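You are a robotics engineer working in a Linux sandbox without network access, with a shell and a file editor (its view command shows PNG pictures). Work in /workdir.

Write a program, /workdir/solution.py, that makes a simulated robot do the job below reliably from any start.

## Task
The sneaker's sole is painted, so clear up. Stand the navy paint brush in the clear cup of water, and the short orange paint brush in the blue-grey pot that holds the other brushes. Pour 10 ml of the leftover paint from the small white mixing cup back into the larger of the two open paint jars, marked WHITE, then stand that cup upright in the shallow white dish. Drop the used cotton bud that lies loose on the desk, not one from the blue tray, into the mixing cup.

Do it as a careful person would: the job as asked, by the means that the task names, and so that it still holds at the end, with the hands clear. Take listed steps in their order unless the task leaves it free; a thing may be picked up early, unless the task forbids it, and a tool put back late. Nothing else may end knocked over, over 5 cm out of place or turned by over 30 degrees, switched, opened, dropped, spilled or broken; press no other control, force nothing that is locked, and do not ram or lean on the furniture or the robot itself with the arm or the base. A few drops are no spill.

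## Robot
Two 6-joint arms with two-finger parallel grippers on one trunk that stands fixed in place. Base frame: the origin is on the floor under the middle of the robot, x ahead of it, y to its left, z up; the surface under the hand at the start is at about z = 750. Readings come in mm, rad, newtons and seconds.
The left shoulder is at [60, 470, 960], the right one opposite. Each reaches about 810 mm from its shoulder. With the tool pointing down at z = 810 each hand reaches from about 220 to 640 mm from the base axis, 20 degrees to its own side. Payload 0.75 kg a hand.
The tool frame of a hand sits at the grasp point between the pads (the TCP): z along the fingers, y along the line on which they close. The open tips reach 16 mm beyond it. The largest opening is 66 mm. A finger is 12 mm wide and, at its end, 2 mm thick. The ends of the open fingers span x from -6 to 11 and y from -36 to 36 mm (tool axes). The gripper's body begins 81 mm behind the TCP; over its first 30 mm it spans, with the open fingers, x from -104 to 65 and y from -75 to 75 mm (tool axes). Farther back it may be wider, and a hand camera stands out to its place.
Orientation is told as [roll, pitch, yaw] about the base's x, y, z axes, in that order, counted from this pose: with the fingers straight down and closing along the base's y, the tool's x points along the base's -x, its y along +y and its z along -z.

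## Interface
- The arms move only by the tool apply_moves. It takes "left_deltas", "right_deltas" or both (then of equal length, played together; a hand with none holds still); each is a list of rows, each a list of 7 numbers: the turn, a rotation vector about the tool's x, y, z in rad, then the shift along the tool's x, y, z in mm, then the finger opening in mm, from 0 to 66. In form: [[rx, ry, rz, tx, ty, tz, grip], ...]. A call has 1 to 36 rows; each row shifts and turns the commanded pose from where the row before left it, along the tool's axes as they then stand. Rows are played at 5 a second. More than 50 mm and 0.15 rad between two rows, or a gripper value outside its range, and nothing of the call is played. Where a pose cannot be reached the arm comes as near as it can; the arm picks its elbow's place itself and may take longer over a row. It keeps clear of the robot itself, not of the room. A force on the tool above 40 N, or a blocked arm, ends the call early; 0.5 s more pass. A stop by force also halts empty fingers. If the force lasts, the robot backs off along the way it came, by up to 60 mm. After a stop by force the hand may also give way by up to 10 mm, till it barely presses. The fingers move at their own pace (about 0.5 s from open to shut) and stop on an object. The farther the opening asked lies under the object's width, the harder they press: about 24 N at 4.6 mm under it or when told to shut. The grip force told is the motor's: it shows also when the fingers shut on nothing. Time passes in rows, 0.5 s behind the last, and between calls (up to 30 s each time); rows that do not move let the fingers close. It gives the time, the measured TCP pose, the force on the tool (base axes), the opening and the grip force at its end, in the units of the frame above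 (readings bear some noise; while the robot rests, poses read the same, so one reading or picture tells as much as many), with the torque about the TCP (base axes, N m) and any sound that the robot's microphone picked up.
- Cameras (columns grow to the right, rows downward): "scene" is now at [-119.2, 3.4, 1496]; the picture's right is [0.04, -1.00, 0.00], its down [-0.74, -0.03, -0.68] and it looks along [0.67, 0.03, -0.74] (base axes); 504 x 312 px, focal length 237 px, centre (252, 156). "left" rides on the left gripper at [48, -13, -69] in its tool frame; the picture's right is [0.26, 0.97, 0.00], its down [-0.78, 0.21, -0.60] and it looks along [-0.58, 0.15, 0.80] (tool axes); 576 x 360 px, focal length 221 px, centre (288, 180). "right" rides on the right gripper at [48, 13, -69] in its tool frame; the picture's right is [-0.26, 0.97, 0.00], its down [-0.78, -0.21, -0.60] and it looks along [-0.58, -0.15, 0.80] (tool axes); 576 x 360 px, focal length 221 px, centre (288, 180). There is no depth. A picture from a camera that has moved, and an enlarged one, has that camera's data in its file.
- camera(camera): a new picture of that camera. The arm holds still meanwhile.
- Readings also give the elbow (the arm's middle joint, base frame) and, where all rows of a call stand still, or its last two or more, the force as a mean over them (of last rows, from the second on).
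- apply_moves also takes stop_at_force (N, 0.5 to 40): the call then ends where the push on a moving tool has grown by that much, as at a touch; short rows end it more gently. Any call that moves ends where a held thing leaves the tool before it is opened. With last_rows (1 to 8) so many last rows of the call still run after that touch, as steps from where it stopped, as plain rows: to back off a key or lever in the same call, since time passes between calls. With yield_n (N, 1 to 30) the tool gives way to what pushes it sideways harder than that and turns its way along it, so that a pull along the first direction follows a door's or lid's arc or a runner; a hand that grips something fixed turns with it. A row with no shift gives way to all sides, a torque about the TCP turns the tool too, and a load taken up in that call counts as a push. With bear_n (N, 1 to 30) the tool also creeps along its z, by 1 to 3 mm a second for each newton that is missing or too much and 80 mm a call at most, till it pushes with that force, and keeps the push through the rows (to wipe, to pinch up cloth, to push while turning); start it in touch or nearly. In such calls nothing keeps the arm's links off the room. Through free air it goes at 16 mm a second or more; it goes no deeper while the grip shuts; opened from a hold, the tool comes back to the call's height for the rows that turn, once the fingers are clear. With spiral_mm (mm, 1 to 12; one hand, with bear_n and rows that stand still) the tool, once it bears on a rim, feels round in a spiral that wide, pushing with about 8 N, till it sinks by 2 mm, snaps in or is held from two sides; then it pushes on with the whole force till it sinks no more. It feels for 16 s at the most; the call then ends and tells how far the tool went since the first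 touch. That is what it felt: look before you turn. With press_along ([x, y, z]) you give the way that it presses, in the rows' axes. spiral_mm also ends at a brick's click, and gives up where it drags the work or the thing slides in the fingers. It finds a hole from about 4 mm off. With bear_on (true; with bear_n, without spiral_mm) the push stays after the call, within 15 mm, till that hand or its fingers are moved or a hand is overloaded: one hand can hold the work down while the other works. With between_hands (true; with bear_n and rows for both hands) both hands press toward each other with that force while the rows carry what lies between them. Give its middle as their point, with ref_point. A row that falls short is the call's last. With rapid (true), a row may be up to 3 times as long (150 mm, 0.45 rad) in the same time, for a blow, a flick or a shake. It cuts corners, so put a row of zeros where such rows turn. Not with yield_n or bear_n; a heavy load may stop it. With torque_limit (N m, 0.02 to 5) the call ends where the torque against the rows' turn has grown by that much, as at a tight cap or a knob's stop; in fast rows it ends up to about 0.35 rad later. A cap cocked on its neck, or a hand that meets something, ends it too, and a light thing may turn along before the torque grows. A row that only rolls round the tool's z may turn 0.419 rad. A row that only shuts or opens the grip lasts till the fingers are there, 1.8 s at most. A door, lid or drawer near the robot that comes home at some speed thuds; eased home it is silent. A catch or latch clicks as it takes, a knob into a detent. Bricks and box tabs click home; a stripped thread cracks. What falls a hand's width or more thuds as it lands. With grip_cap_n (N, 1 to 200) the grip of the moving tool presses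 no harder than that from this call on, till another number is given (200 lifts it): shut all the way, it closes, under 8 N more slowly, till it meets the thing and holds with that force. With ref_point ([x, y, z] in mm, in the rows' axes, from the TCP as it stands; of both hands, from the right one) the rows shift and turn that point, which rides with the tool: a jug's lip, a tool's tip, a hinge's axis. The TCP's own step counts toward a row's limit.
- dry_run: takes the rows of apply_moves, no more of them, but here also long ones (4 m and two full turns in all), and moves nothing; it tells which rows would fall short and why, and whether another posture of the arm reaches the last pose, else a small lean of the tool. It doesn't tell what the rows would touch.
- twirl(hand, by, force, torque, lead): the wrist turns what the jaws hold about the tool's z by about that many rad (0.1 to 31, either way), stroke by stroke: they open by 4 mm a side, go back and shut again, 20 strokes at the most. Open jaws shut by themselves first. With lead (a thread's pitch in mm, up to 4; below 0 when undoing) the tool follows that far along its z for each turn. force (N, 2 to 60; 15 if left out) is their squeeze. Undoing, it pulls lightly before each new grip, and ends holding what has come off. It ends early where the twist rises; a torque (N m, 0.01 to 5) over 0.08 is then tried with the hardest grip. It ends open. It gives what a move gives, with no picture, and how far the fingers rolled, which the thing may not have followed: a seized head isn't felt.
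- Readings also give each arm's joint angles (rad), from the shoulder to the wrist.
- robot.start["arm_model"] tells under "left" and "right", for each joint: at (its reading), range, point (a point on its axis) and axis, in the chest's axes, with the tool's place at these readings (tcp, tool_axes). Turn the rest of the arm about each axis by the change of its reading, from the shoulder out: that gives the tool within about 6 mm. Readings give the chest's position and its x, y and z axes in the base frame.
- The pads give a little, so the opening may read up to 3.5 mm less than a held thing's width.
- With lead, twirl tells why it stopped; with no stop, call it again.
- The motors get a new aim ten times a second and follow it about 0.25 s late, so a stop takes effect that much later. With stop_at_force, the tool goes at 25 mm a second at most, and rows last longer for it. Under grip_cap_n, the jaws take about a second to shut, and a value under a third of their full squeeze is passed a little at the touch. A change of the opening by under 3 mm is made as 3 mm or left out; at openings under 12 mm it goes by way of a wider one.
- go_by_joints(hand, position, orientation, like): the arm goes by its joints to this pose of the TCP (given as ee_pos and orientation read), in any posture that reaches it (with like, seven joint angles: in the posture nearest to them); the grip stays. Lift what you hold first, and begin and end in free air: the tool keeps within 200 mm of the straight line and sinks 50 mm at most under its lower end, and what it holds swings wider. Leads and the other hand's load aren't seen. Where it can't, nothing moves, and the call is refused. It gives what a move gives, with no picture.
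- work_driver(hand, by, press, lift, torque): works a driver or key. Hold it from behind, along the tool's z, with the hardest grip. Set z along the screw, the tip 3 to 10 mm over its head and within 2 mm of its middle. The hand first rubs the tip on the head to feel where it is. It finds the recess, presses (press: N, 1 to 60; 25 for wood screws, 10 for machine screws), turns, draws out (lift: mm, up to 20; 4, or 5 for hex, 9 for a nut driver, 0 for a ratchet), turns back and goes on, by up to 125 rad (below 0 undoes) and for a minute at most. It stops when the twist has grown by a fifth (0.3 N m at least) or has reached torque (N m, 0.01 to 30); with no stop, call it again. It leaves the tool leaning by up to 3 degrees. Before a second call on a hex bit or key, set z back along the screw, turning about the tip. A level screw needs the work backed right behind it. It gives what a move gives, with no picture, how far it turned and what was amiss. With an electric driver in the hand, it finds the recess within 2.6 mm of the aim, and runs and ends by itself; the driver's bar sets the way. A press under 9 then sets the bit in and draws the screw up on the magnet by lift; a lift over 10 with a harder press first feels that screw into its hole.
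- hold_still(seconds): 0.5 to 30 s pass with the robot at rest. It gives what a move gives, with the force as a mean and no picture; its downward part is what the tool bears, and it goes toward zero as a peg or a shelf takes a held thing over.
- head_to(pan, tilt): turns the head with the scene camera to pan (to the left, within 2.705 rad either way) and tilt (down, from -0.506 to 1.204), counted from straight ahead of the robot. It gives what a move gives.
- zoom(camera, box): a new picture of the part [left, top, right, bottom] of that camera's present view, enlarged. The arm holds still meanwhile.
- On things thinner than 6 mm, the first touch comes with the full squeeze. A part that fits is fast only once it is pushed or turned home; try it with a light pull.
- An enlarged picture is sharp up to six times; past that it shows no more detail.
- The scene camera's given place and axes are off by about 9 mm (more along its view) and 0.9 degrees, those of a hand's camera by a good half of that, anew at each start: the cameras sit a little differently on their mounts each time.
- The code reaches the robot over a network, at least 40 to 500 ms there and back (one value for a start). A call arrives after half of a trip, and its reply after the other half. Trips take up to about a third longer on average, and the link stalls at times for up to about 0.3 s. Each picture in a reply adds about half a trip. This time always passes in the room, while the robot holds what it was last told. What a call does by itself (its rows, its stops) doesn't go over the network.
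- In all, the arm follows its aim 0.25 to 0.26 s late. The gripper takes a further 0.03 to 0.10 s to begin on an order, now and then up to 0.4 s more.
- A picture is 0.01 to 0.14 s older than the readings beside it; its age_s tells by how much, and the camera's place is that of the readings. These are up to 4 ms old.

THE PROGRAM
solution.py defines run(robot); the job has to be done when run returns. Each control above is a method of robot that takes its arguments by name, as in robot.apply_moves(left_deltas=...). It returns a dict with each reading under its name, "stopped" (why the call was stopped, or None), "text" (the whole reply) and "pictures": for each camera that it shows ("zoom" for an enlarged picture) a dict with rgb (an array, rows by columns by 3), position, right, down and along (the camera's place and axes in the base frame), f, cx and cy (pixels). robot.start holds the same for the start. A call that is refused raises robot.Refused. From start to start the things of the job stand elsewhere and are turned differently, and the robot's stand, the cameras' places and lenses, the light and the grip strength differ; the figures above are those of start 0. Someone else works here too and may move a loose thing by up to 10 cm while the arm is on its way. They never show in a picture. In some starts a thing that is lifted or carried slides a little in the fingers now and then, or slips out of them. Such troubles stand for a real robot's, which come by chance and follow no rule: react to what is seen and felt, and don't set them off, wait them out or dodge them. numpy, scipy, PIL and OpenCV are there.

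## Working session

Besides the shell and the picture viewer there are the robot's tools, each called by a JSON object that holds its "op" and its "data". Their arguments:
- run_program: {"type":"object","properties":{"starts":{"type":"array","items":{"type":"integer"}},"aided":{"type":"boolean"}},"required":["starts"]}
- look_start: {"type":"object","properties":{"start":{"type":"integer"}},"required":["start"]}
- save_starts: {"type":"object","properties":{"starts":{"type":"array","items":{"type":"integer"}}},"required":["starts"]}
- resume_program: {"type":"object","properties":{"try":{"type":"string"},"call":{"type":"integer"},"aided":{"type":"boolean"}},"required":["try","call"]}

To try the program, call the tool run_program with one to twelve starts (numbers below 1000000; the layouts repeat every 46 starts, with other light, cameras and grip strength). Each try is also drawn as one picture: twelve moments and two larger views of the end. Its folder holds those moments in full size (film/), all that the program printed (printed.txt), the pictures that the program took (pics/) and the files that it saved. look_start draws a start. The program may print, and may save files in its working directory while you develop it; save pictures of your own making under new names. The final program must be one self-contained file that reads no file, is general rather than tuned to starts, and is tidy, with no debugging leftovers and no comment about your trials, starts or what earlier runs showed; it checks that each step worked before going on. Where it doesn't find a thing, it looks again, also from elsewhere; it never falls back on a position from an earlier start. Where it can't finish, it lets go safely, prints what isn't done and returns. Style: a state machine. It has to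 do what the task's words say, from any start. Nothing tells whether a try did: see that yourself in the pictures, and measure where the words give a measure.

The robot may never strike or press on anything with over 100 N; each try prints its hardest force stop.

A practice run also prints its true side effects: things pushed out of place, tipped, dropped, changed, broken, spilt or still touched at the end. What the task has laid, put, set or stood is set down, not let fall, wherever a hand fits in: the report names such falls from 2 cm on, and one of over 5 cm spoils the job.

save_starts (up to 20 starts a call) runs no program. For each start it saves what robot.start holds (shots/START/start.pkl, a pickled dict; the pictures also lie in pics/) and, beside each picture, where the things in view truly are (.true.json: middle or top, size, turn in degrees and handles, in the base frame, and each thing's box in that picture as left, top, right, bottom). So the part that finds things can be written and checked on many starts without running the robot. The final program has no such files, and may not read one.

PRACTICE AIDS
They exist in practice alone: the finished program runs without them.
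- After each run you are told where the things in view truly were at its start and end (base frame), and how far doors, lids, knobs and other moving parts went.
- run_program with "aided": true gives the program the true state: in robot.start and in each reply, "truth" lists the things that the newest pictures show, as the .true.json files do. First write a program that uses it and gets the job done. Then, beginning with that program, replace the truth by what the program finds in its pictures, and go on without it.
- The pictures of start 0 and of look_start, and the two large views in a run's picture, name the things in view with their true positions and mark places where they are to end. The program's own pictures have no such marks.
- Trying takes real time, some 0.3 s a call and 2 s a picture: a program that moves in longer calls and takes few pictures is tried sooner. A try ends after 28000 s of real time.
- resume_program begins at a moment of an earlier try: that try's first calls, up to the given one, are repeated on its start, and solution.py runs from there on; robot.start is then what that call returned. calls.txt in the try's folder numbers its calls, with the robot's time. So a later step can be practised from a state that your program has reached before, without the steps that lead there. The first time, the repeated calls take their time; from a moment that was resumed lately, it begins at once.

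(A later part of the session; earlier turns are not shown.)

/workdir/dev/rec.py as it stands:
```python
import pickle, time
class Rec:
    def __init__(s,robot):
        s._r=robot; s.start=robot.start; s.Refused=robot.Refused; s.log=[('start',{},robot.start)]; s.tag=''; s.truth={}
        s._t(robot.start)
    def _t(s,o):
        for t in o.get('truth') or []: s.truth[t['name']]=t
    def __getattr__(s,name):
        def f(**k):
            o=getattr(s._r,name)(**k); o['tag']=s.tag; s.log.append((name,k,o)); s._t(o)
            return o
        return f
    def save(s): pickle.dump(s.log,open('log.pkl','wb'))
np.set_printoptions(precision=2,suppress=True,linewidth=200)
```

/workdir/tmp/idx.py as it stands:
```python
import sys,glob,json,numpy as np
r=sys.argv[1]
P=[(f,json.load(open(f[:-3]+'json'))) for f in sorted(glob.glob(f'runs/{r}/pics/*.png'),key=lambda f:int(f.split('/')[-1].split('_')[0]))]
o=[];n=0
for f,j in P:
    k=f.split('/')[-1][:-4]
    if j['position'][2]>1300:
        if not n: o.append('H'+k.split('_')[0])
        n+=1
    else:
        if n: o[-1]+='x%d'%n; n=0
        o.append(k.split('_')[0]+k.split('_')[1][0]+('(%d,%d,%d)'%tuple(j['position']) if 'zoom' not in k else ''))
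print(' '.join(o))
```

```bash
cd /workdir && cat src/f_plan.py src/g_gauge.py
```

```text
# ---------------------------------------------------------------------------- planning

@dataclass(frozen=True)
class Chore:
    """A thing and the vessel that it goes into."""
    words: str
    thing: object
    vessel: Round
    ends: tuple = (1,)     # the end of a stick that may go down: 1 its head, -1 its tail
    grips: tuple = ()      # from that end to where the fingers take it, the best first
    hover: float = 0.0     # from that end to the vessel's floor as they let go
    lean: float = 0.0


CHORES = [
    Chore("stand the navy brush in the cup of water", NAVY, GLASS, (1,), (135,), 4, 24 * DEG),
    Chore("stand the orange brush in the brush pot", ORANGE, POT, (-1,), (113,), 7, 16 * DEG),
    Chore("pour 10 ml of paint back and stand the mixing cup in the dish", CUP, DISH),
    Chore("drop the cotton bud into the mixing cup", BUD, CUP_IN_DISH, (1, -1), (47, 58, 65), 20, 20 * DEG),
]
AJAR = 24.0        # the opening round a stick
APPROACH = 45.0    # the height above a grasp from which the thing gets a last look
READY = 35 * DEG   # a tilt of the cup at which no paint runs out
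LIP = np.array([CUP.radius, 0, CUP.height])


@dataclass
class Grasp:
    hand: str
    tool: np.ndarray    # where the fingers close, in the frame of the lying thing
    hold: np.ndarray    # the thing's pose in the tool frame from then on
    end: int
    opening: float


def stick_grasps(chore, grips):
    """Costs, tool poses, holds, lower ends and openings of the grasps with the fingertips on the desk.

    The fingers point to the stick's lower end or, turned `about`, away from it.  As they close they
    turn it by `skew`, though they may ride up on it if the hand is tilted, or tipped sideways by `bank`.
    """
    skews = np.arange(-70, 71, 10) if chore.thing is BUD else np.array([-15, 0, 15])
    end, grip, about, tilt, skew, bank = combinations(
        chore.ends, grips, (0, 180), np.r_[-30:41:10, 45, 50], skews, (-10, 0, 10))
    costs = np.abs(np.abs(tilt) - 15) / 40 + (skew / 35) ** 2 + (bank / 5) ** 2 + about / 360 \
        + ((np.abs(tilt) > 10) + 2 * (bank != 0)) * np.maximum(np.abs(skew) - 15, 0) / 1.5 + 3 * (tilt > 45) \
        + (np.abs(grip - grips[0]) / 6).clip(0, 2)
    yaw, tilt, skew, bank = (180 * (end < 0) + about) * DEG, tilt * DEG, skew * DEG, bank * DEG
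    spot = np.outer(end * (chore.thing.length / 2 - grip), AHEAD)
    toe = np.outer(1.4 + 6.9 * np.sign(tilt), AHEAD) + TIP[2] * UP
    tools = frame(rot_z(yaw + skew) @ rot(np.outer(bank, AHEAD)) @ tool_axes(0, tilt), spot, toe)
    return costs, tools, np.linalg.inv(frame(tool_axes(yaw, tilt), spot, toe)), end, AJAR + 10 * np.abs(np.tan(skew))


def cup_grasps():
    """The same for the cup, taken on both sides of its rim; in a hold its x is where the fingers point."""
    tilt, yaw, end, opening = combinations(np.array([28, 36, 44, 52]) * DEG, COMPASS, [1], [OPEN])
    return (((tilt / DEG - 32) / 20) ** 2, frame(tool_axes(yaw, tilt), CUP.height * UP),
            np.linalg.inv(frame(tool_axes(0, tilt), CUP.height * UP)), end, opening)


def leaning(thing, end, foot, azimuth, lean, roll=0.0):
    """The pose(s) of a stick that stands on one end at `foot`, its top toward `azimuth`."""
    return frame(rot_z(azimuth) @ rot_y(lean) @ rot_z(roll) @ rot_y(end * np.pi / 2), foot,
                 thing.axis(end * thing.length / 2))


def tipped(vessel, spot, yaw, tilt, back=0.0):
    """The pose(s) of the cup with its lip just over a vessel, or `back` from it, tilted toward `yaw`."""
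    above = np.clip(25 * np.tan(np.clip(85 * DEG - tilt, 0, 1.4)) + 8, 12, 56)
    lip = spot + np.multiply.outer(vessel.height + above, UP) - (3 + back) * heading(yaw)
    return frame(rot_z(yaw) @ rot_y(tilt), lip, LIP)


def upright(cup):
    """The pose(s) of a tilted cup when set upright about its rim."""
    rim = cup[..., :3, 3] + CUP.height * cup[..., :3, 2]
    return frame(rot_z(bearing(cup[..., :3, 1]) - np.pi / 2), rim, CUP.height * UP)


class Planner:
    """Chooses grasps and the poses in which to deliver a thing; each choice comes with its cost."""

    def __init__(self, rig):
        self.rig = rig
        self.reserved = NO_LOAD   # balls where an arm will have to be for the bud

    def reserve(self, chore):
        """Notes the room that an arm needs to pick this chore's thing up."""
        rig, grasp = self.rig, self.best_grasp(chore)[1]
        if grasp:
            tool = lying_at(rig.survey.state(chore.thing)) @ grasp.tool
            postures = [rig.joints(grasp.hand, shifted(tool, up * UP)) for up in (0, APPROACH)]
            self.reserved = np.vstack([rig.balls(grasp.hand, q, OPEN)[1] for q in postures])

    def best_grasp(self, chore, whole=False, pouring=False):
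        return min((self.grasp(hand, chore, whole, pouring) for hand in SIDE), key=lambda plan: plan[0])

    def grasp(self, hand, chore, whole, pouring):
        """The easiest grasp; for the `whole` chore if so told, else just to pick the thing up."""
        rig, thing, onward = self.rig, chore.thing, {}
        if isinstance(thing, Stick):
            grips = chore.grips if whole or thing is BUD else thing.length * np.array([0.5, 0.3, 0.7])
            costs, tools, holds, ends, openings = stick_grasps(chore, grips)
        else:
            costs, tools, holds, ends, openings = cup_grasps()
        lying, obstacles = lying_at(rig.survey.state(thing)), rig.obstacles([thing])
        poses, room = lying @ tools, min(4.0, distance_to(body(thing, lying), obstacles) - 1)

        def surcharge(index, path):
            cost = max(rig.crowding(hand, path[:1], obstacles, openings[index]),
                       rig.crowding(hand, path[1:], obstacles, OPEN))
            if isinstance(thing, Stick):   # it is not to push anything aside as the fingers turn it
                swept = [body(thing, pose) for pose in between(lying, poses[index] @ holds[index], (0.5, 1))]
                cost += max(0.0, room - distance_to(np.vstack(swept), obstacles))
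            key = tuple(ends[index] * holds[index, :3, 0].round(2) + 0.0)
            if whole and cost < np.inf and key not in onward:
                if isinstance(thing, Stick):
                    onward[key] = self.insertion(hand, chore, holds[index], ends[index])[0]
                else:
                    onward[key] = self.setting(hand, holds[index])[0] + (pouring and self.pour(hand, holds[index])[0])
            return cost + onward.get(key, 0)

        cost, index = rig.easiest(hand, costs, np.stack([poses, shifted(poses, APPROACH * UP)], 1), surcharge)
        return cost, None if index is None else Grasp(hand, tools[index], holds[index], ends[index], openings[index])

    def insertion(self, hand, chore, hold, end):
        """Tool poses with a stick's lower end just over the vessel, and just over its floor."""
        rig, vessel = self.rig, chore.vessel
        (floor, narrow), (rim, wide) = vessel.bore[0], vessel.bore[-1]
        spot, others = rig.survey.spot(vessel), rig.standing.get(vessel, NO_LOAD)
        azimuth, lean, aside = combinations(COMPASS, chore.lean + np.array([-12, -6, 0, 6]) * DEG,
                                            (0, -20, 20) if len(others) else (0,))
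        slope = np.tan(lean)[:, None]
        rising = heading(azimuth) * slope + UP
        foot = floor * UP + aside[:, None] * heading(azimuth + np.pi / 2) \
            - heading(azimuth) * (slope * (rim - floor) - wide + narrow) / 2
        shaft = foot + np.linspace(0, 1.5 * (rim - floor), 16)[:, None, None] * rising
        free = (vessel.inner_radius(shaft[:11, :, 2]) - np.linalg.norm(shaft[:11, :, :2], axis=2)).min(0)
        for *middle, radius in others:
            free = np.minimum(free, np.linalg.norm(shaft - middle, axis=2).min(0) - radius)
        costs = np.where(free > 6, np.abs(lean - chore.lean) / (15 * DEG) + 3 * np.clip(1 - free / 14, 0, 1), np.inf)
        if chore.thing is NAVY:   # its long handle is not to hang over later work
            handle = np.stack([spot + out * heading(azimuth) + up * UP for out, up in ((45, 110), (85, 170))])
            for thing in {POT, CUP, JAR, BUD} & set(rig.survey.marks):
                apart = np.linalg.norm((rig.survey.spot(thing) - handle[1])[:, :2], axis=1)
                costs += 6 * np.clip(1 - apart / 200, 0, 1) ** 2
            apart = np.linalg.norm(handle[:, :, None] - self.reserved[:, :3], axis=3) - self.reserved[:, 3]
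            costs += 10 * np.clip(1 - apart.min((0, 2), initial=50) / 50, 0, 1.2) ** 2
        way, roll = combinations(np.flatnonzero(costs < np.inf), COMPASS)
        low = leaning(chore.thing, end, spot + (foot + chore.hover * rising)[way], azimuth[way], lean[way], roll) \
            @ np.linalg.inv(hold)
        poses = np.stack([shifted(low, (rim + 25 - floor - chore.hover) * rising[way]), low], 1)
        obstacles, opening = rig.obstacles([chore.thing]), spot + vessel.outline()[0]
        along = end * (chore.thing.length / 2 - np.linspace(0, 0.8 * chore.grips[0], 8))
        lower_part = place(hold, chore.thing.axis(along))

        def surcharge(index, path):
            watched = np.vstack([opening[::4], place(poses[index, 0], lower_part)])
            return rig.crowding(hand, path[::-1], obstacles, AJAR + 8) + 6 * rig.hiding(hand, path[0], watched)

        cost, index = rig.easiest(hand, costs[way] + 1.5 * (1 + low[:, 2, 2]), poses, surcharge)
        return cost, None if index is None else poses[index]

    def facing(self, hand, hold, vessel, working):
        """How the cup gets to a vessel most easily: the direction, and the pose from which it has a last look.

        `working` holds the cup's poses at the vessel, each for all directions.
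        """
        rig, spot = self.rig, self.rig.survey.spot(vessel)
        around, others = rig.obstacles([CUP, DISH] if vessel is DISH else [CUP]), rig.obstacles([CUP, vessel])
        way, higher = combinations(range(len(COMPASS)), (0.0, 30.0, 60.0))
        back = 42 + vessel.radius + 1.2 * higher[:, None]
        ready = tipped(vessel, spot + np.outer(higher, UP), COMPASS[way], READY, back)
        cups = np.stack([upright(ready), ready, *(poses[way] for poses in working)], 1)

        def surcharge(_, path):
            return max(rig.crowding(hand, path, around, 52), rig.crowding(hand, path, others, 52, body(CUP, hold)))

        tools = cups @ np.linalg.inv(hold)
        far = np.linalg.norm(rig.joints(hand, tools[:, 0]) - rig.arms[hand].q, axis=1) * (hand in rig.held)
        cost, index = rig.easiest(hand, higher / 40 + far / 4, tools, surcharge)
        return cost, None if index is None else (COMPASS[way[index]], ready[index])

    def pour(self, hand, hold):
        spot = self.rig.survey.spot(JAR)
        return self.facing(hand, hold, JAR, [tipped(JAR, spot, COMPASS, tilt) for tilt in (READY, 60 * DEG, 82 * DEG)])

    def setting(self, hand, hold):
        spot = self.rig.survey.spot(DISH)
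        return self.facing(hand, hold, DISH, [frame(rot_z(COMPASS), spot + up * UP) for up in (50, DISH.bore[0][0])])

    def laying(self, grasp, chore, hold):
        """Where on the desk to lay a thing down, handy for the arm that is nearer to its vessel."""
        rig, thing, hand = self.rig, chore.thing, grasp.hand
        goal = rig.survey.spot(chore.vessel)
        base = min(map(shoulder, SIDE), key=lambda point: np.linalg.norm(point - goal))
        states = np.column_stack(combinations(np.arange(290, 450, 30), np.arange(-350, 351, 35), COMPASS))
        lying = lying_at(states)
        outward = (lying[:, :3, 3] - base) * [1, 1, 0]
        costs = 3 * (1 - grasp.end * (unit(outward) * lying[:, :3, 0]).sum(1)) * isinstance(thing, Stick) \
            + np.abs(np.linalg.norm(outward, axis=1) - 470) / 50
        obstacles, low = rig.obstacles([thing]), lying @ np.linalg.inv(hold)

        def surcharge(index, path):
            room = distance_to(body(thing, lying[index]), obstacles)
            return np.inf if room < 15 else (50 - room) / 8 + rig.crowding(hand, path, obstacles, grasp.opening)

        cost, index = rig.easiest(hand, costs, np.stack([shifted(low, APPROACH * UP), low], 1), surcharge)
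        return cost, None if index is None else states[index]


# ---------------------------------------------------------------------------- close measurements

def contour(thing, eye):
    """Points on the edges that a stick or the cup shows to an eye, and the edges' directions; all in its own frame."""
    if isinstance(thing, Stick):
        along = np.linspace(thing.tail + 1, thing.neck - 1, 50)
        across = unit(np.cross(AHEAD, eye - thing.axis(0)))
        side, ends = across * thing.widths(along)[:, None] / 2, thing.axis([thing.tail, thing.neck]).repeat(6, 0)
        return (np.vstack([thing.axis(along) + side, thing.axis(along) - side, ends]),
                np.repeat([AHEAD, across], [2 * len(along), len(ends)], 0))
    foot, taper = 21.1, 0.13
    graze = np.arccos((foot + taper * eye[2]) / np.hypot(*eye[:2]))
    circle, near = heading(np.arange(48) * np.pi / 24), heading(bearing(eye) + np.linspace(-0.9, 0.9, 24) * graze)
    sides = np.repeat(heading(bearing(eye) + np.array([graze, -graze])), 16, 0)
    heights = np.tile(np.linspace(3, 42, 16), 2)[:, None]
    return (np.vstack([thing.bore[-1][1] * circle + thing.height * UP, thing.girth * circle + thing.height * UP,
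                       foot * near, (foot + taper * heights) * sides + heights * UP]),
            np.vstack([np.cross(UP, np.vstack([circle, circle, near])), taper * sides + UP]))


def fit_hold(views, thing, hold):
    """How clearly pictures that are posed in the tool frame show a held thing, and at which pose."""
    contours = [contour(thing, place(np.linalg.inv(hold), view.pose[:3, 3])) for view in views]
    contours = [place(hold, np.stack([own, own + 0.2 * tangents])) for own, tangents in contours]
    scale, spread = np.r_[[1.5 * DEG] * 3, 1, 1, 1], np.array([2, 4, 2, 5, 2, 5])

    def evidence(changes, fields):
        """The votes of the edges and their weights, which are less where an edge points at the camera."""
        axes, votes, weights = rot(changes[:, :3] * scale[:3]).transpose(0, 2, 1), [], []
        for view, points, field in zip(views, contours, fields):
            (pixels, ahead), (depth, _) = view.project(points[:, None] @ axes + changes[:, None, 3:])
            seen = sample(view.clear, pixels, order=0, mode="constant") * (depth > 15)
            votes.append(edge_votes(field, pixels, ahead))
            weights.append(seen * np.minimum(1, np.linalg.norm(ahead - pixels, axis=-1) * depth / view.f / 0.17))
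        return np.hstack(votes), np.hstack(weights)

    def score(changes, fields):
        votes, weights = evidence(changes, fields)
        surprise = np.log1p((changes / spread) ** 2) @ [3, 1, 3, 1, 3, 1]
        return ((votes - 0.15) * weights).mean(1) - 0.012 * surprise

    edges = [edge_field(view.log, 0.06) * view.clear for view in views]
    fields = [[blurred(field, blur) for field in edges] for blur in (3, 2, 1)]
    trials = np.column_stack(combinations(0, np.arange(-24, 25, 2), 0, np.arange(-12, 13, 3), 0, np.arange(-12, 13, 3)))
    change = best_climb(score, trials * 1.0, fields, (1.0, 0.5, 0.15), 3)[1]
    votes, weights = evidence(change[None], fields[-1])
    return (votes * weights).sum() / (weights.sum() + 3), frame(rot(change[:3] * scale[:3]), change[3:]) @ hold


def leaning_sticks(view, desk, vessel, thing, end):
    """How clearly a picture that is posed in a vessel's frame shows sticks of this kind which lean in it
    with that end down, and the balls round each; best first."""
    (floor, narrow), (rim, wide) = vessel.bore[0], vessel.bore[-1]
    top, across, share = combinations(np.arange(0, 360, 3) * DEG, np.arange(-80, 81, 8) * DEG, (1.0, 0.6))
    feet = (floor + 2) * UP - (share * (narrow - 3))[:, None] * heading(top + across)
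    ways = unit(rim * UP + (wide - thing.level) * heading(top) - feet)
    along = np.linspace(thing.tail, thing.neck, 30)
    points = feet[:, None] + (thing.length / 2 - end * along)[:, None] * ways[:, None]
    pixels, depth = view.project(points)
    scale, ahead = view.f / depth, view.project(points + ways[:, None])[0] - pixels + 1e-9
    image = cv2.GaussianBlur(view.channel(thing.colour), (0, 0), thing.thick / 8 * np.median(scale))
    side = unit(ahead)[..., ::-1] * [1, -1] * ((thing.widths(along) / 2 + 2) * scale)[..., None]
    ridge = sample(image, pixels) - np.maximum(sample(image, pixels + side), sample(image, pixels - side))
    votes = np.tanh(ridge.clip(0) / clear_contrast(thing))
    votes *= HAS_COLOUR[thing.colour](*(sample(view.log[..., k], pixels) - desk[k] for k in range(3)))
    seen = view.sees(points) & (points[..., 2] > 0.55 * rim) & through_opening(view, points, rim * UP, wide - 2)
    weights = seen * np.linalg.norm(ahead, axis=-1) / scale
    scores, found = (votes * weights).sum(1) / (weights.sum(1) + 2) - 0.15 * (1 - share), []
    for index in np.argsort(-scores)[:300]:
        if all(np.linalg.norm(pixels[index, 15] - pixels[other, 15]) > 9 * scale[index, 15] for other in found):
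            found.append(index)
    return [(scores[index], rod(feet[index], feet[index] + thing.length * ways[index], 5)) for index in found[:3]]


def through_opening(view, points, middle, radius):
    """Whether the camera sees these points above a round opening, or through it."""
    sight = view.pose[:3, 3] - points
    at_rim = points + sight * (middle[2] - points[..., 2:]) / sight[..., 2:]
    return (points[..., 2] > middle[2]) | (np.linalg.norm(at_rim - middle, axis=-1) < radius)


def paint_height(views, vessel):
    """The height at which the paint meets a vessel's wall, from pictures that are posed in the vessel's frame."""
    (rim, wide), around = vessel.bore[-1], heading(np.arange(120) * 3 * DEG)
    heights, scores = np.arange(vessel.bore[0][0] - 8, rim - 3, 0.1), 0
    weights = [1.01 - unit(view.pose[:3, 3] - rim * UP)[2] ** 2 for view in views]   # from above, heights look alike
    for view, weight in zip(views, weights):
        gray = cv2.GaussianBlur(view.log.mean(2), (0, 0), 0.7)

        def slope(points, reach):
            """By how much the picture gets brighter toward the middle, for each mm."""
            inner, outer = (sample(gray, view.project(points + way * around)[0]) for way in (-reach, reach))
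            return (inner - outer) / (2 * reach) * view.sees(points)

        x, y, less = combinations(np.arange(-5, 5.1, 0.2), np.arange(-5, 5.1, 0.2), (0.1, 0.35))
        middles = np.column_stack([x, y, np.full(len(x), rim)])
        openings = middles[:, None] + (wide - less)[:, None, None] * around
        middle = middles[np.tanh(slope(openings, 0.2) / 0.1).sum(1).argmin()]
        wider, aside = (column[:, None, None, None] for column in combinations((-0.3, 0, 0.3), (-0.4, 0, 0.4)))
        points = middle + aside * unit(np.cross(UP, view.pose[:3, 3])) + np.outer(heights - rim, UP)[:, None] \
            + (vessel.inner_radius(heights)[:, None, None] + wider) * around
        sharp = np.tanh((slope(points, 0.2) - slope(points, 1.0)) / 0.1)   # a shadow's edge is soft
        scores += weight * (sharp * through_opening(view, points, middle, wide - 0.7)).mean(2).max(0)
    ledge = np.abs(np.gradient(vessel.inner_radius(heights), heights)) > 1   # shows an edge wherever the paint stands
    scores = gaussian_filter1d(scores / sum(weights), 1.5) / (1 + binary_dilation(ledge, iterations=8))
    if scores.max() < 0.1:
        raise Trouble(f"the paint's edge in the {vessel.name} does not show")
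    return heights[scores.argmax()]
```

```bash
cd /workdir && cat src/e_rig.py
```

```text
# ---------------------------------------------------------------------------- seeing and moving among the things

PARKED = {hand: frame(tool_axes(0), [300, 470 * side, 1050]) for hand, side in SIDE.items()}
NO_LOAD = np.zeros((0, 4))
PLATFORM_EDGE, PLATFORM_TOP = 182.0, 832.0   # of the slab that the arms stand on; it overhangs the desk
PLATFORM = np.array([[PLATFORM_EDGE - 1e5, 0, 1e5, 0, PLATFORM_TOP],   # as a huge cylinder, and the arms' feet on it
                     *([x, y, 100, 0, z] for x, y, z in map(shoulder, SIDE))])


def hand_balls(hand, opening):
    """Balls (x, y, z, radius) that cover a gripper in its tool frame; the first four are the fingers' ends."""
    half, side = opening / 2, SIDE[hand]
    fingers = [(2, way * (half + y), z, r) for y, z, r in ((1, 11, 6), (3, 0, 8), (7, -17, 13), (12, -40, 19),
                                                           (14, -65, 22)) for way in (1, -1)]
    rail = [(x, y, -92, 15) for x in (-12, 12) for y in (-61, -41, 41, 61)]
    case = [(0, 15, -103, 30), (0, -15, -103, 30), (50, -13 * side, -75, 15), (38, -13 * side, -100, 20),
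            (-86, 0, -116, 34), (-50, 0, -118, 27), (0, 0, -135, 42), (0, 0, -170, 38)]
    return np.array(fingers + rail + case, float)


def rod(start, end, radius):
    """A row of balls."""
    points = np.linspace(start, end, int(np.linalg.norm(np.subtract(end, start)) / 14) + 2)
    return np.column_stack([points, np.full(len(points), radius)])


ANY_BRUSHES = np.vstack([rod(30 * way + 100 * UP, 72 * way + 170 * UP, 12) for way in heading(COMPASS[::2])])


def body(thing, pose):
    """Balls that cover a stick or the mixing cup."""
    if isinstance(thing, Stick):
        return rod(*place(pose, thing.axis([-thing.length / 2, thing.length / 2])), 4)
    return rod(*place(pose, [22 * UP, 30 * UP]), thing.girth)


def hull(thing):
    """Corners of a convex body round a thing, in its own frame."""
    if isinstance(thing, Stick):
        ends = thing.axis([-thing.length / 2, thing.length / 2])
        return np.vstack([ends + [0, way * thing.thick / 2, 0] for way in (1, -1)])
    return np.vstack([thing.girth * heading(COMPASS) + thing.height * UP, 0.8 * thing.girth * heading(COMPASS)])


def clutter_columns(view):
    """Upright cylinders (x, y, radius, foot, top) wherever the picture allows for something that stands."""
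    tint = cv2.GaussianBlur(view.log, (0, 0), 1.5) - view.desk_colour(WORK_AREA)
    cloth = tint[..., 2] - tint[..., 1] > 0.35
    solid = ((np.ptp(tint, axis=2) > 0.3) | (tint.max(2) < -0.85)) & ~cloth
    solid = cv2.morphologyEx(solid.astype(np.uint8), cv2.MORPH_CLOSE, np.ones((3, 3)))
    solid = cv2.morphologyEx(solid, cv2.MORPH_OPEN, cv2.getStructuringElement(cv2.MORPH_ELLIPSE, (15, 15)))
    heights = np.arange(8, 110, 10)
    grids = [Grid([492, 0], DESK + height, (253, 640), 12) for height in heights]
    filled = np.array([view.flatten(solid, grid)[0] > 0 for grid in grids])
    counts = np.maximum(np.cumprod(filled, 0).sum(0), (np.cumprod(filled[2:], 0).sum(0) + 2) * filled[2] * filled[3])
    rows, columns = np.nonzero(counts)
    return np.column_stack([grids[0].point(rows, columns)[:, :2], np.full((len(rows), 2), [8, DESK]),
                            DESK + heights[counts[rows, columns] - 1] + 2])


def unseen_columns():
    """The same over the back of the desk, where white things would go unnoticed, and taller beyond the picture."""
    x, y = combinations(np.arange(200.0, 881, 40), np.arange(-840, 841, 40))
    beyond = (x > 780) | (np.abs(y) > 670)
    columns = np.column_stack([x, y, np.full((len(x), 2), [28, DESK]), DESK + np.where(beyond, 240, 105)])
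    return columns[beyond | (x > 520)]


class Rig:
    """The robot, with what it knows of its own errors and of the desk."""

    def __init__(self, robot):
        self.robot = robot
        self.arms = {hand: Arm(robot, hand) for hand in SIDE}
        self.survey = Survey()
        self.clutter, self.unseen = np.zeros((0, 5)), unseen_columns()
        self.standing = {POT: ANY_BRUSHES}   # vessel: balls round what stands in it, from its foot
        self.held = {}                       # hand: a thing and its pose in the tool frame
        self.shunned = []                    # tool poses at which something went wrong
        self.wide = None

    # -------- where things are

    def tool(self, hand):
        return forward(hand, self.arms[hand].q + self.survey.offsets(hand))

    def joints(self, hand, pose):
        """The readings at which the tool truly has this pose."""
        return inverse(hand, pose) - self.survey.offsets(hand)

    def load(self, hand):
        return body(*self.held[hand]) if hand in self.held else NO_LOAD

    def holds_cup(self, hand):
        return hand in self.held and self.held[hand][0] is CUP

    def obstacles(self, ignore=()):
        """Upright cylinders round everything on the desk."""
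        parts = [PLATFORM, self.clutter, self.unseen]
        for thing in self.survey.marks:
            if thing in ignore:
                continue
            spot = self.survey.spot(thing)
            if isinstance(thing, Round):
                parts.append([[*spot[:2], thing.girth, DESK, DESK + thing.height]])
                balls = self.standing.get(thing, NO_LOAD) + np.r_[spot, 0]
            else:
                balls = body(thing, lying_at(self.survey.state(thing)))
            parts.append(np.column_stack([balls[:, [0, 1, 3]], balls[:, 2] - balls[:, 3], balls[:, 2] + balls[:, 3]]))
        return np.vstack(parts)

    def balls(self, hand, q, opening):
        """Balls round the hand and the forearm at these readings."""
        tool, _, points = chain(hand, q + self.survey.offsets(hand))
        own = hand_balls(hand, opening)
        forearm = np.column_stack([np.linspace(points[3], points[2], 5), np.full(5, 42)])
        return tool, np.vstack([np.column_stack([place(tool, own[:, :3]), own[:, 3]]), forearm])

    def clearance(self, hand, q, obstacles, opening=None, load=NO_LOAD):
        """Least distance of the arm and its load from the obstacles and, but for the fingers, from the desk."""
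        tool, balls = self.balls(hand, q, self.arms[hand].grip if opening is None else opening)
        above_desk = (balls[10:, 2] - balls[10:, 3]).min() - DESK
        balls = np.vstack([balls, np.column_stack([place(tool, load[:, :3]), load[:, 3]])])
        return min(above_desk, distance_to(balls, obstacles))

    def crowding(self, hand, path, obstacles, opening, load=NO_LOAD):
        """A cost for how near the arm comes to the obstacles; infinite if too near."""
        least = np.inf
        for q in path:
            least = min(least, self.clearance(hand, q, obstacles, opening, load))
            if least < 3:
                return np.inf
        return 5 * max(0, 1 - least / 28) ** 2

    def easiest(self, hand, costs, poses, surcharge):
        """Cost and index of the best of some options, each a row of tool poses; (inf, None) if none will do.

        To an option's own cost come those for nearing the joints' ends or a shunned pose, for a
        stretched elbow, at which friction reads as a large force, and `surcharge(index, joints)`.
        """
        paths = self.joints(hand, poses)
        room = joint_room(paths).min(1)
        costs = costs + 2 * np.clip(1 - room / 0.35, 0, 1) ** 2 + 20 * np.clip(0.95 - paths[..., 2].min(1), 0, 1) ** 2
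        for pose in self.shunned:
            apart = np.linalg.norm(poses[..., :3, :] - pose[:3], axis=-2) @ [1.5, 1.5, 1.5, 1 / 100]
            costs += 5 * np.clip(1 - apart.min(1) / 2, 0, 1)
        costs[(room < 0.02) | (np.abs(np.diff(paths, axis=1)).max((1, 2), initial=0) > 1.5)] = np.inf
        best, patience = (np.inf, None), 200
        for index in np.argsort(costs):
            if costs[index] >= best[0] or patience == 0:
                break
            total = costs[index] + surcharge(index, paths[index])
            patience -= best[1] is not None
            if total < best[0]:
                best = (total, index)
        return best

    # -------- moving

    def straight(self, hand, start, end):
        distance, angle = gap(start, end)
        shares = np.linspace(0, 1, int(max(distance / 15, angle / 0.08)) + 2)
        return [self.joints(hand, pose) for pose in between(start, end, shares)]

    def leg(self, hand, start, end, level):
        """The joint path between two poses: straight for the tool if that is kept `level` or does not turn."""
        if level or gap(start, end)[1] < 0.01:
            return np.array(self.straight(hand, start, end))
        first, last = self.joints(hand, start), self.joints(hand, end)
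        return np.linspace(first, last, int(np.abs(last - first).max() / 0.07) + 2)

    def raised(self, hand, pose, height):
        """The pose lifted to that height, and drawn toward the shoulder as far as the reach demands."""
        inward = unit((shoulder(hand) - pose[:3, 3]) * [1, 1, 0])
        for back in range(0, 240, 15):
            lifted = shifted(pose, UP * max(height - pose[2, 3], 0) + inward * back)
            if self.joints(hand, lifted)[2] > JOINT_LOW[2]:
                return lifted
        return pose

    def detours(self, start, goal, level):
        """A spread of poses round the way from start to goal; `level` ones are only turned about the vertical."""
        chance = np.random.default_rng(len(self.shunned))
        for pose in between(start, goal, chance.random(150)):
            turn = chance.normal(size=3) * (1.5 * UP if level else 0.5)
            yield frame(rot(turn) @ pose[:3, :3], pose[:3, 3] + 70 * (chance.normal(size=3) + UP))

    def route(self, hand, goal, level=False):
        """A short joint path to the goal that keeps well clear of everything, by A* over a few stops."""
        start, obstacles, load = self.tool(hand), self.obstacles(), self.load(hand)

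        def room(q):
            tool = forward(hand, q + self.survey.offsets(hand))
            lowest = min([place(tool, TIP * [0, 0, 1])[2], *(place(tool, load[:, :3])[:, 2] - load[:, 3])])
            return min(self.clearance(hand, q, obstacles, load=load), lowest - DESK), tool[:3, 3]

        ends = [room(self.joints(hand, pose)) for pose in (start, goal)]
        least = min(0.0, *(joint_room(self.joints(hand, pose)) for pose in (start, goal))) - 0.05

        def toll(path):
            """What a path costs for being tight; near a tight end it may be as tight as that end."""
            if joint_room(path).min() < least or np.abs(np.diff(path, axis=0)).max() > 0.45:
                return np.inf
            worst = 0.0
            for free, spot in map(room, path):
                wanted = min(30, *(there - 3 + 0.15 * np.linalg.norm(spot - end) for there, end in ends))
                worst = max(worst, (wanted - free) / max(wanted, 12))
                if worst > 0.7:
                    return np.inf
            return 8 * worst

        stops = [start, goal] + [self.raised(hand, pose, height) for pose in (start, goal)
                                 for height in (850, 900, 960, 1030, 1120) if height > pose[2, 3] + 15]
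        stops += itertools.islice((pose for pose in self.detours(start, goal, level) if joint_room(
            self.joints(hand, pose)) > 0.05 and room(self.joints(hand, pose))[0] > 30), 40)
        joints = self.joints(hand, np.array(stops))
        apart = np.linalg.norm(joints[:, None] - joints, axis=2) + 0.15
        queue, ways = [(0.0, 0.0, 0, 0, True)], {}
        while queue and 1 not in ways:
            estimate, cost, stop, before, checked = heapq.heappop(queue)
            if stop in ways or cost == np.inf:
                continue
            path = self.leg(hand, stops[before], stops[stop], level)
            if checked:
                ways[stop] = [*ways.get(before, []), *path]
                for other in range(len(stops)):
                    further = cost + apart[stop, other]
                    heapq.heappush(queue, (further + apart[other, 1], further, other, stop, False))
            else:
                extra = toll(path)
                heapq.heappush(queue, (estimate + extra, cost + extra, stop, before, True))
        if 1 not in ways:
            self.shunned.append(goal)
            raise Trouble(f"no clear way for the {hand} arm")
        return ways[1]

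    def travel(self, hand, goal, within=None):
        """Moves round what is in the way, with the other arm parked and a held cup kept upright."""
        self.park(next(other for other in SIDE if other != hand))
        self.drive(hand, goal, within)

    def drive(self, hand, goal, within=None):
        arm, level = self.arms[hand], self.holds_cup(hand)
        path = self.route(hand, goal, level)
        arm.follow(paced(hand, path, 16 if level else 32))
        if within:
            arm.settle(path[-1], within)

    def slide(self, hand, goal, step=12, within=None):
        """Moves in a straight line."""
        arm, path = self.arms[hand], self.straight(hand, self.tool(hand), goal)
        arm.follow(paced(hand, path, step))
        if within:
            arm.settle(path[-1], within)

    def is_parked(self, hand):
        return gap(self.arms[hand].pose, PARKED[hand])[0] < 60

    def park(self, hand):
        if self.is_parked(hand):
            return
        goal = forward(hand, inverse(hand, PARKED[hand]) + self.survey.offsets(hand))
        if self.holds_cup(hand):
            self.drive(hand, frame(self.held[hand][1][:3, :3].T, goal[:3, 3]))
        else:
            self.drive(hand, goal)
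            self.arms[hand].go_afresh(PARKED[hand])

    # -------- looking

    def enlarged(self, camera, view, points, most=6.0):
        """A new picture of the part of `view` that holds these points."""
        pixels, size = view.project(points)[0], np.array(view.rgb.shape[1::-1], float)
        half = size / 2 * np.clip((np.ptp(pixels, axis=0) / size).max(), 1 / most, 1)
        middle = np.clip((pixels.min(0) + pixels.max(0)) / 2, half, size - half)
        box = np.round(np.r_[middle - half, middle + half], 1).tolist()
        return View(self.robot.zoom(camera=camera, box=box)["pictures"]["zoom"])

    def head_view(self, area, height=60):
        """The head's picture of an area up to that height, pieced together from enlarged ones."""
        wide = self.wide
        pixels, size = wide.project(area.corners(height))[0], np.array(wide.rgb.shape[1::-1])
        low, high = np.maximum(pixels.min(0), 0), np.minimum(pixels.max(0), size)
        tile = size / np.clip(round(900 / wide.f), 3, 5)
        counts = np.ceil((high - low) / tile - 0.1).clip(1).astype(int)
        origin = np.clip((low + high - counts * tile) / 2, 0, np.maximum(size - counts * tile, 0)).round()
        tiles = [[self.robot.zoom(camera="scene", box=np.r_[origin + tile * [i, j], origin + tile * [i + 1, j + 1]]
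                                  .round(1).tolist())["pictures"]["zoom"] for i in range(counts[0])]
                 for j in range(counts[1])]
        view = View({**tiles[0][0], "rgb": np.vstack([np.hstack([tile["rgb"] for tile in row]) for row in tiles])})
        shot = self.survey.new_shot("head", view.pose)
        view.pose = self.survey.camera(shot)[0]
        view.hide(np.column_stack(combinations((0, PLATFORM_EDGE), (-600, 600), PLATFORM_TOP)), 0)
        for hand, arm in self.arms.items():
            for *middle, radius in self.balls(hand, arm.q, arm.grip)[1]:
                pixel, depth = view.project(middle)
                centre = pixel.clip(-2e4, 2e4).astype(int).tolist()
                cv2.circle(view.clear, centre, int(view.f * (radius + 7) / depth), 0, -1)
        return shot, view

    def hiding(self, hand, q, points):
        """The share of these points that the arm hides from the head."""
        balls, eye = self.balls(hand, q, 0)[1], self.wide.pose[:3, 3]
        passing = np.linalg.norm(np.cross(unit(points - eye)[:, None], balls[:, :3] - eye), axis=2)
        return (passing < balls[:, 3] + 7).any(1).mean()

    def picture(self, hand):
        """The arm's readings at rest and the picture of its camera."""
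        self.arms[hand].rest()
        return self.arms[hand].q, View(self.robot.camera(camera=hand)["pictures"][hand])

    def mask_fingers(self, hand, view, opening):
        own = view.posed(self.survey.mount(hand))
        for side in (1, -1):
            own.hide(finger_corners(opening, side), 1.5)

    def mask_hand(self, hand, view):
        """Masks the fingers and what they hold."""
        self.mask_fingers(hand, view, self.arms[hand].width)
        if hand in self.held:
            thing, hold = self.held[hand]
            view.posed(self.survey.mount(hand)).hide(place(hold, hull(thing)), 2)

    def mask_things(self, view):
        """Masks the opaque vessels and what stands in them, whose edges can pass for a stick."""
        for thing in self.survey.marks:
            if isinstance(thing, Round) and thing is not GLASS:
                corners = np.vstack([hull(thing), self.standing.get(thing, NO_LOAD)[:, :3]])
                view.hide(self.survey.spot(thing) + corners, 4)
        return view

    def look(self, hand, target=None, detail=None, most=3.0):
        """Looks with a hand's camera, also closer at the points `detail`; a `target` in view has to show clearly."""
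        q, view = self.picture(hand)
        shot = self.survey.new_shot(hand, q)
        view.pose = self.survey.camera(shot)[0]
        views = [view] if detail is None else [view, self.enlarged(hand, view, detail, most)]
        for view in views:
            self.mask_hand(hand, view)
        seen = self.survey.absorb(shot, views, self.survey.landmarks(), 7.0, target)
        if target and seen[target].missing:
            raise Missing(target)
        return views

    def close_up(self, hand, vessel, most=3.0):
        """Looks at a vessel; gives the whole picture and an enlarged one."""
        return self.look(hand, vessel, self.survey.spot(vessel) + hull(vessel) * [1.3, 1.3, 1.1], most)

    def viewpoint(self, hand, spot, turn, tilt, distance):
        """A free pose from which the camera has this spot just above the fingertips, as near as can be
        to the one asked for; `turn` counts from the arm's own direction."""
        turns, tilts, extras = combinations(np.arange(-120, 121, 15) * DEG, np.arange(-30, 46, 5) * DEG,
                                            range(0, 200, 15))
        sight = unit(np.array([-0.28, 0.075 * SIDE[hand], 1.0]))
        poses = frame(tool_axes(bearing(spot - shoulder(hand)) + turns, tilts), spot,
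                      camera_mount(hand)[:3, 3] + np.outer(distance + extras, sight))
        obstacles, load = self.obstacles(), self.load(hand)
        costs = np.abs(turns - turn) + 2 * np.abs(tilts - tilt) + extras / 60
        index = self.easiest(hand, costs, poses[:, None],
                             lambda _, path: 4 * self.crowding(hand, path, obstacles, OPEN, load))[1]
        if index is None:
            raise Trouble(f"the {hand} arm has no view of {spot.round()}")
        return poses[index]

    def calibrate(self, hand, spot):
        """Finds an arm's errors from pictures of the things round this spot."""
        pictures = []
        for views in (((0, 0, 300), (70, -15, 290), (0, -30, 280), (-70, -10, 290)), ((35, 10, 360), (-35, -20, 360))):
            for turn, tilt, distance in views:
                self.travel(hand, self.viewpoint(hand, spot, turn * DEG, tilt * DEG, distance))
                pictures.append(self.picture(hand))
            self.survey.take_tips(hand, [view for _, view in pictures])
            self.survey.solve()
            for _, view in pictures:
                self.mask_fingers(hand, view, OPEN)
            for first in range(len(pictures)):
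                trial, matches = self.survey.fork(), []
                for count, (q, view) in enumerate(pictures[first:] + pictures[:first]):
                    shot = trial.new_shot(hand, q)
                    view.pose = trial.camera(shot)[0]
                    trial.align(shot, view, (9, 4, 2.5)[min(count, 2)] * DEG)
                    matches += [seen.clear for seen in trial.absorb(shot, [view], trial.landmarks()).values()
                                if seen.shown > 0.5]
                if sum(matches) >= max(9, 0.7 * len(matches)):
                    self.survey = trial
                    return
        raise Trouble(f"the {hand} camera's pictures do not fit the head's")


def outside(cylinders, middle, radius):
    """The cylinders that stand farther than this from a point."""
    return cylinders[np.linalg.norm(cylinders[:, :2] - middle[:2], axis=1) > radius]


def distance_to(balls, cylinders):
    """The least distance between balls and upright cylinders, 50 at the most; below zero where they overlap."""
    low, high = (balls[:, :2] - balls[:, 3:]).min(0) - 50, (balls[:, :2] + balls[:, 3:]).max(0) + 50
    middles, radii = cylinders[:, :2], cylinders[:, 2:3]
    near = cylinders[((middles + radii > low) & (middles - radii < high)).all(1)]
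    if not len(near):
        return 50.0
    x, y, z, radius = balls.T[:, :, None]
    aside = np.hypot(x - near[:, 0], y - near[:, 1]) - near[:, 2]
    above = np.maximum(z - near[:, 4], near[:, 3] - z)
    apart = np.hypot(np.maximum(aside, 0), np.maximum(above, 0)) + np.minimum(np.maximum(aside, above), 0)
    return min(50.0, (apart - radius).min())
```

```bash
cd /workdir && cat dev/replay.py | head -40; ./mk dev/rec.py dev/j1.py; cat src/b_arm.py
```

```text
# feeds a logged run to the current code; moves jump to the state before the next picture
from off import *
class Done(BaseException): pass
class Replay:
    class Refused(Exception): pass
    def __init__(s,L,stop=10**9): s.L=L; s.i=0; s.start=L[0][2]; s.stop=stop
    def __getattr__(s,name):
        def f(**k):
            L=s.L; j=s.i+1
            if name in('camera','zoom'):
                while j<len(L) and not L[j][2].get('pictures'): j+=1
                if j>=min(len(L),s.stop) or L[j][0]!=name or L[j][1]['camera']!=k['camera']: print('diverged at',j,name,k); raise Done
                s.i=j; return dict(L[j][2])
            while j<len(L) and not L[j][2].get('pictures'): j+=1
            j=min(j,len(L))-1
            while 'left_ee_pos' not in L[j][2]: j-=1
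            return dict(L[j][2],stopped=None,text='')
        return f
def build(*extra):
    import os; os.makedirs('/tmp/rp',exist_ok=True); os.chdir('/tmp/rp'); g={}
    for n in sorted(glob.glob('/workdir/src/[a-h]_*.py'))+['/workdir/dev/'+e for e in extra]: exec(compile(open(n).read(),n,'exec'),g)
    return g
# ---------------------------------------------------------------------------- motion

OPEN = 66.0
FOLDED = 2.2   # an elbow angle from which on the arm is so stiff that any touch shows as a force
FRICTION_LAG = DEG * np.array([[-0.25, -0.65, -0.45, -0.2, -0.2, -0.2],   # reading minus command, rising
                               [0.25, 1.5, 0.5, 0.2, 0.2, 0.2]])          # the same, falling
LEARNING = np.array([0.3, 0.8, 0.5, 0.3, 0.3, 0.3])                       # share of a new lag that is taken over


class Arm:
    """Drives one arm to wanted joint readings, leading each joint by what its friction takes."""

    def __init__(self, robot, hand):
        self.robot, self.hand = robot, hand
        self.grip = OPEN
        self.lag = FRICTION_LAG.copy()
        self.falling = np.zeros(6, int)
        self.take(robot.start)
        self.aim = self.pose

    def take(self, reply):
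        hand = self.hand
        axes = Rotation.from_euler("xyz", reply[hand + "_orientation"]).as_matrix() @ rot_y(np.pi)
        self.pose = frame(axes, reply[hand + "_ee_pos"])
        self.q = inverse(hand, self.pose)
        self.force = np.array(reply[hand + "_contact_force"])
        self.width = reply[hand + "_grip_width"]

    def rest(self, seconds=0.5):
        self.take(self.robot.hold_still(seconds=seconds))

    def go_afresh(self, pose):
        """Goes to a pose that is given outright, after which the commanded pose is known exactly."""
        angles = Rotation.from_matrix(pose[:3, :3] @ rot_y(np.pi)).as_euler("xyz")
        self.take(self.robot.go_by_joints(hand=self.hand, position=pose[:3, 3].tolist(), orientation=angles.tolist(),
                                          like=np.insert(inverse(self.hand, pose), 2, 0).tolist()))
        self.aim = pose

    def send(self, rows, **options):
        reply = self.robot.apply_moves(**{self.hand + "_deltas": rows}, **options)
        self.take(reply)
        if reply["stopped"]:
            self.aim = self.pose
            raise Trouble(f"the {self.hand} arm was stopped: {reply['stopped']}")
        if "out of reach" in reply["text"]:
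            self.go_afresh(self.pose)
            raise Trouble(f"the {self.hand} arm fell short of a pose")

    def play(self, aims, **options):
        """Sends the commanded poses as rows."""
        rows = []
        for aim in aims:
            distance, angle = gap(self.aim, aim)
            count = int(max(distance / 48, angle / 0.145)) + 1
            for pose in between(self.aim, aim, np.arange(1, count + 1) / count):
                step = np.linalg.inv(self.aim) @ pose
                rows.append([*map(float, rotvec(step[:3, :3])), *map(float, step[:3, 3]), float(self.grip)])
                self.aim = pose
        for first in range(0, len(rows), 36):
            self.send(rows[first:first + 36], **options)

    def follow(self, path, slack=0.25 * DEG):
        """Moves through the joint readings in `path`, a row for each; no joint turns back for less than `slack`."""
        command, expected = inverse(self.hand, self.aim), self.q.copy()
        lag, joints, driven, aims = self.lag.copy(), np.arange(6), np.zeros(6, bool), []
        short = np.abs(np.array(path) - self.q).max(0) < 3 * DEG
        lag[self.falling[short], joints[short]] = self.trailing()[short]
        for q in path:
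            falling = q < expected
            moves = np.abs(q - expected) > np.where(falling == self.falling, 0.1 * DEG, slack)
            self.falling[moves], expected[moves] = falling[moves], q[moves]
            command[moves] = (q - lag[self.falling, joints])[moves]
            driven |= moves
            aims.append(forward(self.hand, command))
        self.play(aims)
        self.lag[self.falling, joints] += driven * LEARNING * (self.trailing() - self.lag[self.falling, joints])

    def trailing(self):
        """Each joint's reading less its command, as far as friction and weight can account for it."""
        usual = FRICTION_LAG[self.falling, range(6)]
        return np.clip(self.q - inverse(self.hand, self.aim), usual - 1.5 * DEG, usual + 1.5 * DEG)

    def settle(self, q, within):
        for _ in range(3):
            distance, angle = gap(self.pose, forward(self.hand, q))
            if distance < within and angle < within * 0.5 * DEG:
                return
            self.follow([q])

    def set_grip(self, opening, **options):
        self.grip = opening
        self.play([self.aim] * 3, **options)

    def touch_down(self):
        """Sinks in small steps till the desk holds the hand up, then takes the pressure off without lifting."""
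        friction, pressed = max(self.force[2], 4), 0.0
        for _ in range(14):
            height = self.pose[2, 3]
            self.play([shifted(self.aim, -2 * UP)])
            sunk = height - self.pose[2, 3]
            pressed = max(pressed + 2 - sunk, 0)
            if pressed > 6.5 and self.force[2] < friction + 2 and self.q[2] > FOLDED:
                self.aim = shifted(self.aim, pressed * UP)   # the robot has kept its command clear of its own body
                break
            if sunk < 0.5 and (self.force[2] > friction + 4.5 or pressed > 6.5):
                return self.play([shifted(self.aim, pressed * UP)])
        raise Trouble(f"the {self.hand} hand does not meet the desk")

    def pinch(self):
        """Shuts the fingers on a stick on the desk: gently at first, and easing off for as long as their tips drag."""
        height = self.pose[2, 3]
        self.set_grip(0, grip_cap_n=6)
        for _ in range(4):
            if self.width < 9 or self.pose[2, 3] > height + 0.6:
                break
            self.play([shifted(self.aim, 1.2 * UP)] * 3)
        self.set_grip(0, grip_cap_n=200)


def paced(hand, path, step):
    """Resamples a joint path into rows of at most `step` mm that start and end gently."""
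    path = np.array(path)
    poses = [forward(hand, q) for q in path]
    lengths = [max(d, 300 * a, 1e-6) for d, a in itertools.starmap(gap, itertools.pairwise(poses))]
    reach = np.r_[0, np.cumsum(lengths)]
    count = int(reach[-1] / step) + (3 if reach[-1] > step / 2 else 1)
    speed = np.minimum(1, np.minimum(np.arange(1, count + 1), np.arange(count, 0, -1)) / 2.5)
    stops = np.cumsum(speed) / speed.sum() * reach[-1]
    return np.stack([np.interp(stops, reach, joint) for joint in path.T], 1)
```

{"op": "run_program", "data": {"starts": [149], "aided": true}}

```text
start 149: the program ran to its end; ended at 520 s after 308 calls; force stops 0; side effects: none; picture: runs/047_start149/film.png
truly, at the start (base frame, mm): navy paint brush middle [337.0, -198.0, 753.0], turned 132.0 degrees; rinsing cup middle [588.0, 75.0, 793.0], turned 81.0 degrees; short orange paint brush middle [290.0, -33.0, 753.0], turned 113.0 degrees; brush pot middle [555.0, -175.0, 800.0], turned 180.0 degrees; mixing cup middle [428.0, 30.0, 773.0], turned -37.0 degrees; white paint jar middle [483.0, 273.0, 771.0], turned 73.0 degrees; white paint dish middle [387.0, 239.0, 764.0], turned 47.0 degrees; cotton bud middle [590.0, 165.0, 752.0], turned 17.0 degrees; red paint brush middle [535.0, -182.0, 838.0], turned 179.0 degrees; yellow paint brush middle [534.0, -169.0, 837.0], turned -178.0 degrees; yellow jar cap middle [534.0, 396.0, 789.0], turned -90.0 degrees; middle desk drawer middle [359.0, 175.0, 633.0], slid to 0.0 (shut 0.0, open 220.0); wax dauber middle [542.0, -92.0, 785.0], turned -180.0 degrees; folded cleaning cloth middle [605.0, 260.0, 753.0], its own corners [[667.0, 330.0, 751.0], [660.0, 331.0, 753.0], [661.0, 327.0, 754.0], [665.0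, 323.0, 756.0]], 27% lying open; yellow paint jar middle [534.0, 396.0, 771.0], turned -90.0 degrees
truly, at the end (base frame, mm): navy paint brush middle [583.0, 43.0, 845.0], turned 91.0 degrees; rinsing cup middle [588.0, 75.0, 793.0], turned 81.0 degrees; brush pot middle [555.0, -175.0, 800.0], turned 180.0 degrees; mixing cup middle [387.0, 242.0, 780.0], turned -123.0 degrees; white paint jar middle [483.0, 273.0, 771.0], turned 73.0 degrees; white paint dish middle [387.0, 239.0, 764.0], turned 47.0 degrees; cotton bud middle [388.0, 261.0, 800.0], turned -91.0 degrees; black jar cap middle [536.0, 472.0, 789.0], turned -90.0 degrees; yellow jar cap middle [534.0, 396.0, 789.0], turned -90.0 degrees; black paint jar middle [536.0, 472.0, 771.0], turned -90.0 degrees; yellow paint jar middle [534.0, 396.0, 771.0], turned -90.0 degrees; kitchen scale tare button middle [554.0, -555.0, 769.0], slid to -0.0 (shut 0.0, open 2.0); red jar cap middle [597.0, 416.0, 789.0], turned -90.0 degrees; red paint jar middle [597.0, 416.0, 771.0], turned -90.0 degrees; right desk drawer middle [359.0, -385.0, 633.0], slid to 0.0 (shut 0.0, open 220.0); sponge middle [570.0, 680.0, 766.0]
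truly, parts that move: middle desk drawer slides from 0 (shut) to 220 (open) mm: 0 at the start, 0 to 0 on the way, 0 at the end; right desk drawer slides from 0 (shut) to 220 (open) mm: 0 at the start, 0 to 0 on the way, 0 at the end; kitchen scale tare button slides from 0 (shut) to 2 (open) mm: -0 at the start, -0 to -0 on the way, -0 at the end
by its level the jar has got 10.8 ml
```

```bash
cd /workdir && ./mk && cmp solution.py old/clean_043.py; grep -n -A14 'pick:navy' runs/047_start149/dbg.txt | head -40; ./py tmp/idx.py 047_start149 | cut -c1-1100; sed -n 125,155p runs/047_start149/calls.txt | tr '\n' ';'
```

```text
35:== pick:navy t=181 call 111
36-   look r 4mm *navy 0.96/0.7 +0 [1.1 1.2]
37-   touch -3.0
38-   shut: width 5.4 force [-8.1 -3.4  7.4] toe z -3.0
39-   hold1 0.86 [-0.2 -1.  -0.2] [ 0.6 -0.4  1.5] width 5.4  ('true', [-3.0, 4.0, -1.0])
40-== insert:navy t=216 call 132
41-   look r 0mm  +1 
42-   watch 0.99/1.0/1.3
43-   hold2 0.78 [ 0.  -0.3  0. ] [-0.  -0.4  1.9] width 5.4  ('true', [0.0, 2.0, -2.0])
44-   watch 0.97/1.0/3.5
45-   MOVED 142 navy paint brush [598.0, 49.0, 852.0] [598.0, 45.0, 845.0] t 234.1
46-   MOVED 144 navy paint brush [598.0, 46.0, 845.0] [583.0, 43.0, 845.0] t 238.5
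47-== verify_stick:navy t=238 call 144
48-   look r 0mm *water 0.98/1.0 +1 [-0.7 -0.5]
49-   sticks 0.88[ 25. -83. 175.] 0.86[ -5. -85. 177.] 0.46[-32. -81. 174.]
H000x1 000l(269,145,1106) 000r(224,-83,1160) H005x7 015l(334,171,1062) 019l(415,111,1067) 023l(356,153,1045) 027l(402,166,1069) H031x6 040r(338,-132,1059) 044r(406,-121,1064) 048r(358,-114,1053) 052r(348,-30,1047) H056x6 065l(305,282,928) 066z 070l(387,305,885) 071z 075l(328,202,883) 076z 080l(392,303,941) 081z 085l(470,342,901) 086z 090l(428,223,899) 091z 095l(355,93,948) 096z 100l(445,98,906) 101z 105l(357,7,903) 106z 112r(453,-38,941) 114z 117r(449,7,907) 118z 122r(469,-29,919) 123z 126r(460,-212,1056) 127z 133l(495,205,965) 134z 140r(410,-295,835) 158r(408,-296,845) 165r(583,-55,1053) H166x2 175r(456,-38,955) 176z H180x6 188r(279,-37,892) 208r(278,-38,901) 211r(544,-226,969) H212x2 221r(460,-212,1057) 222z H226x6 234l(343,16,856) 243l(345,19,859) 246l(431,435,860) 250l(439,409,907) 251z 254l(451,355,912) 255z 259l(467,287,916) 263l(469,284,917) 270l(439,411,910) 271z 275l(379,422,851) 279l(380,397,896) 280z 284l(376,322,859) 295l(340,261,931) 296z H300x6 308l(475,135,828) 324l(474,137,833) 327l(375,285,987) H328x2 337l(344,258,967) 338z 341l(389,231,974) 342z H345
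125 206.8 s apply_moves;126 207.7 s apply_moves;127 210.7 s apply_moves;128 212.1 s apply_moves;129 214.7 s apply_moves;130 216.0 s hold_still;131 216.2 s camera;132 222.4 s apply_moves;133 223.4 s apply_moves;134 224.4 s apply_moves;135 225.3 s apply_moves;136 226.7 s hold_still;137 226.9 s camera;138 227.5 s zoom;139 232.2 s apply_moves;140 232.4 s zoom;141 234.1 s apply_moves;142 235.9 s hold_still;143 238.5 s apply_moves;144 244.7 s apply_moves;145 245.9 s hold_still;146 246.2 s camera;147 246.6 s zoom;148 252.2 s apply_moves;149 253.3 s go_by_joints;150 253.5 s zoom;151 253.9 s zoom;152 254.3 s zoom;153 254.7 s zoom;154 255.1 s zoom;155 255.5 s zoom;
```

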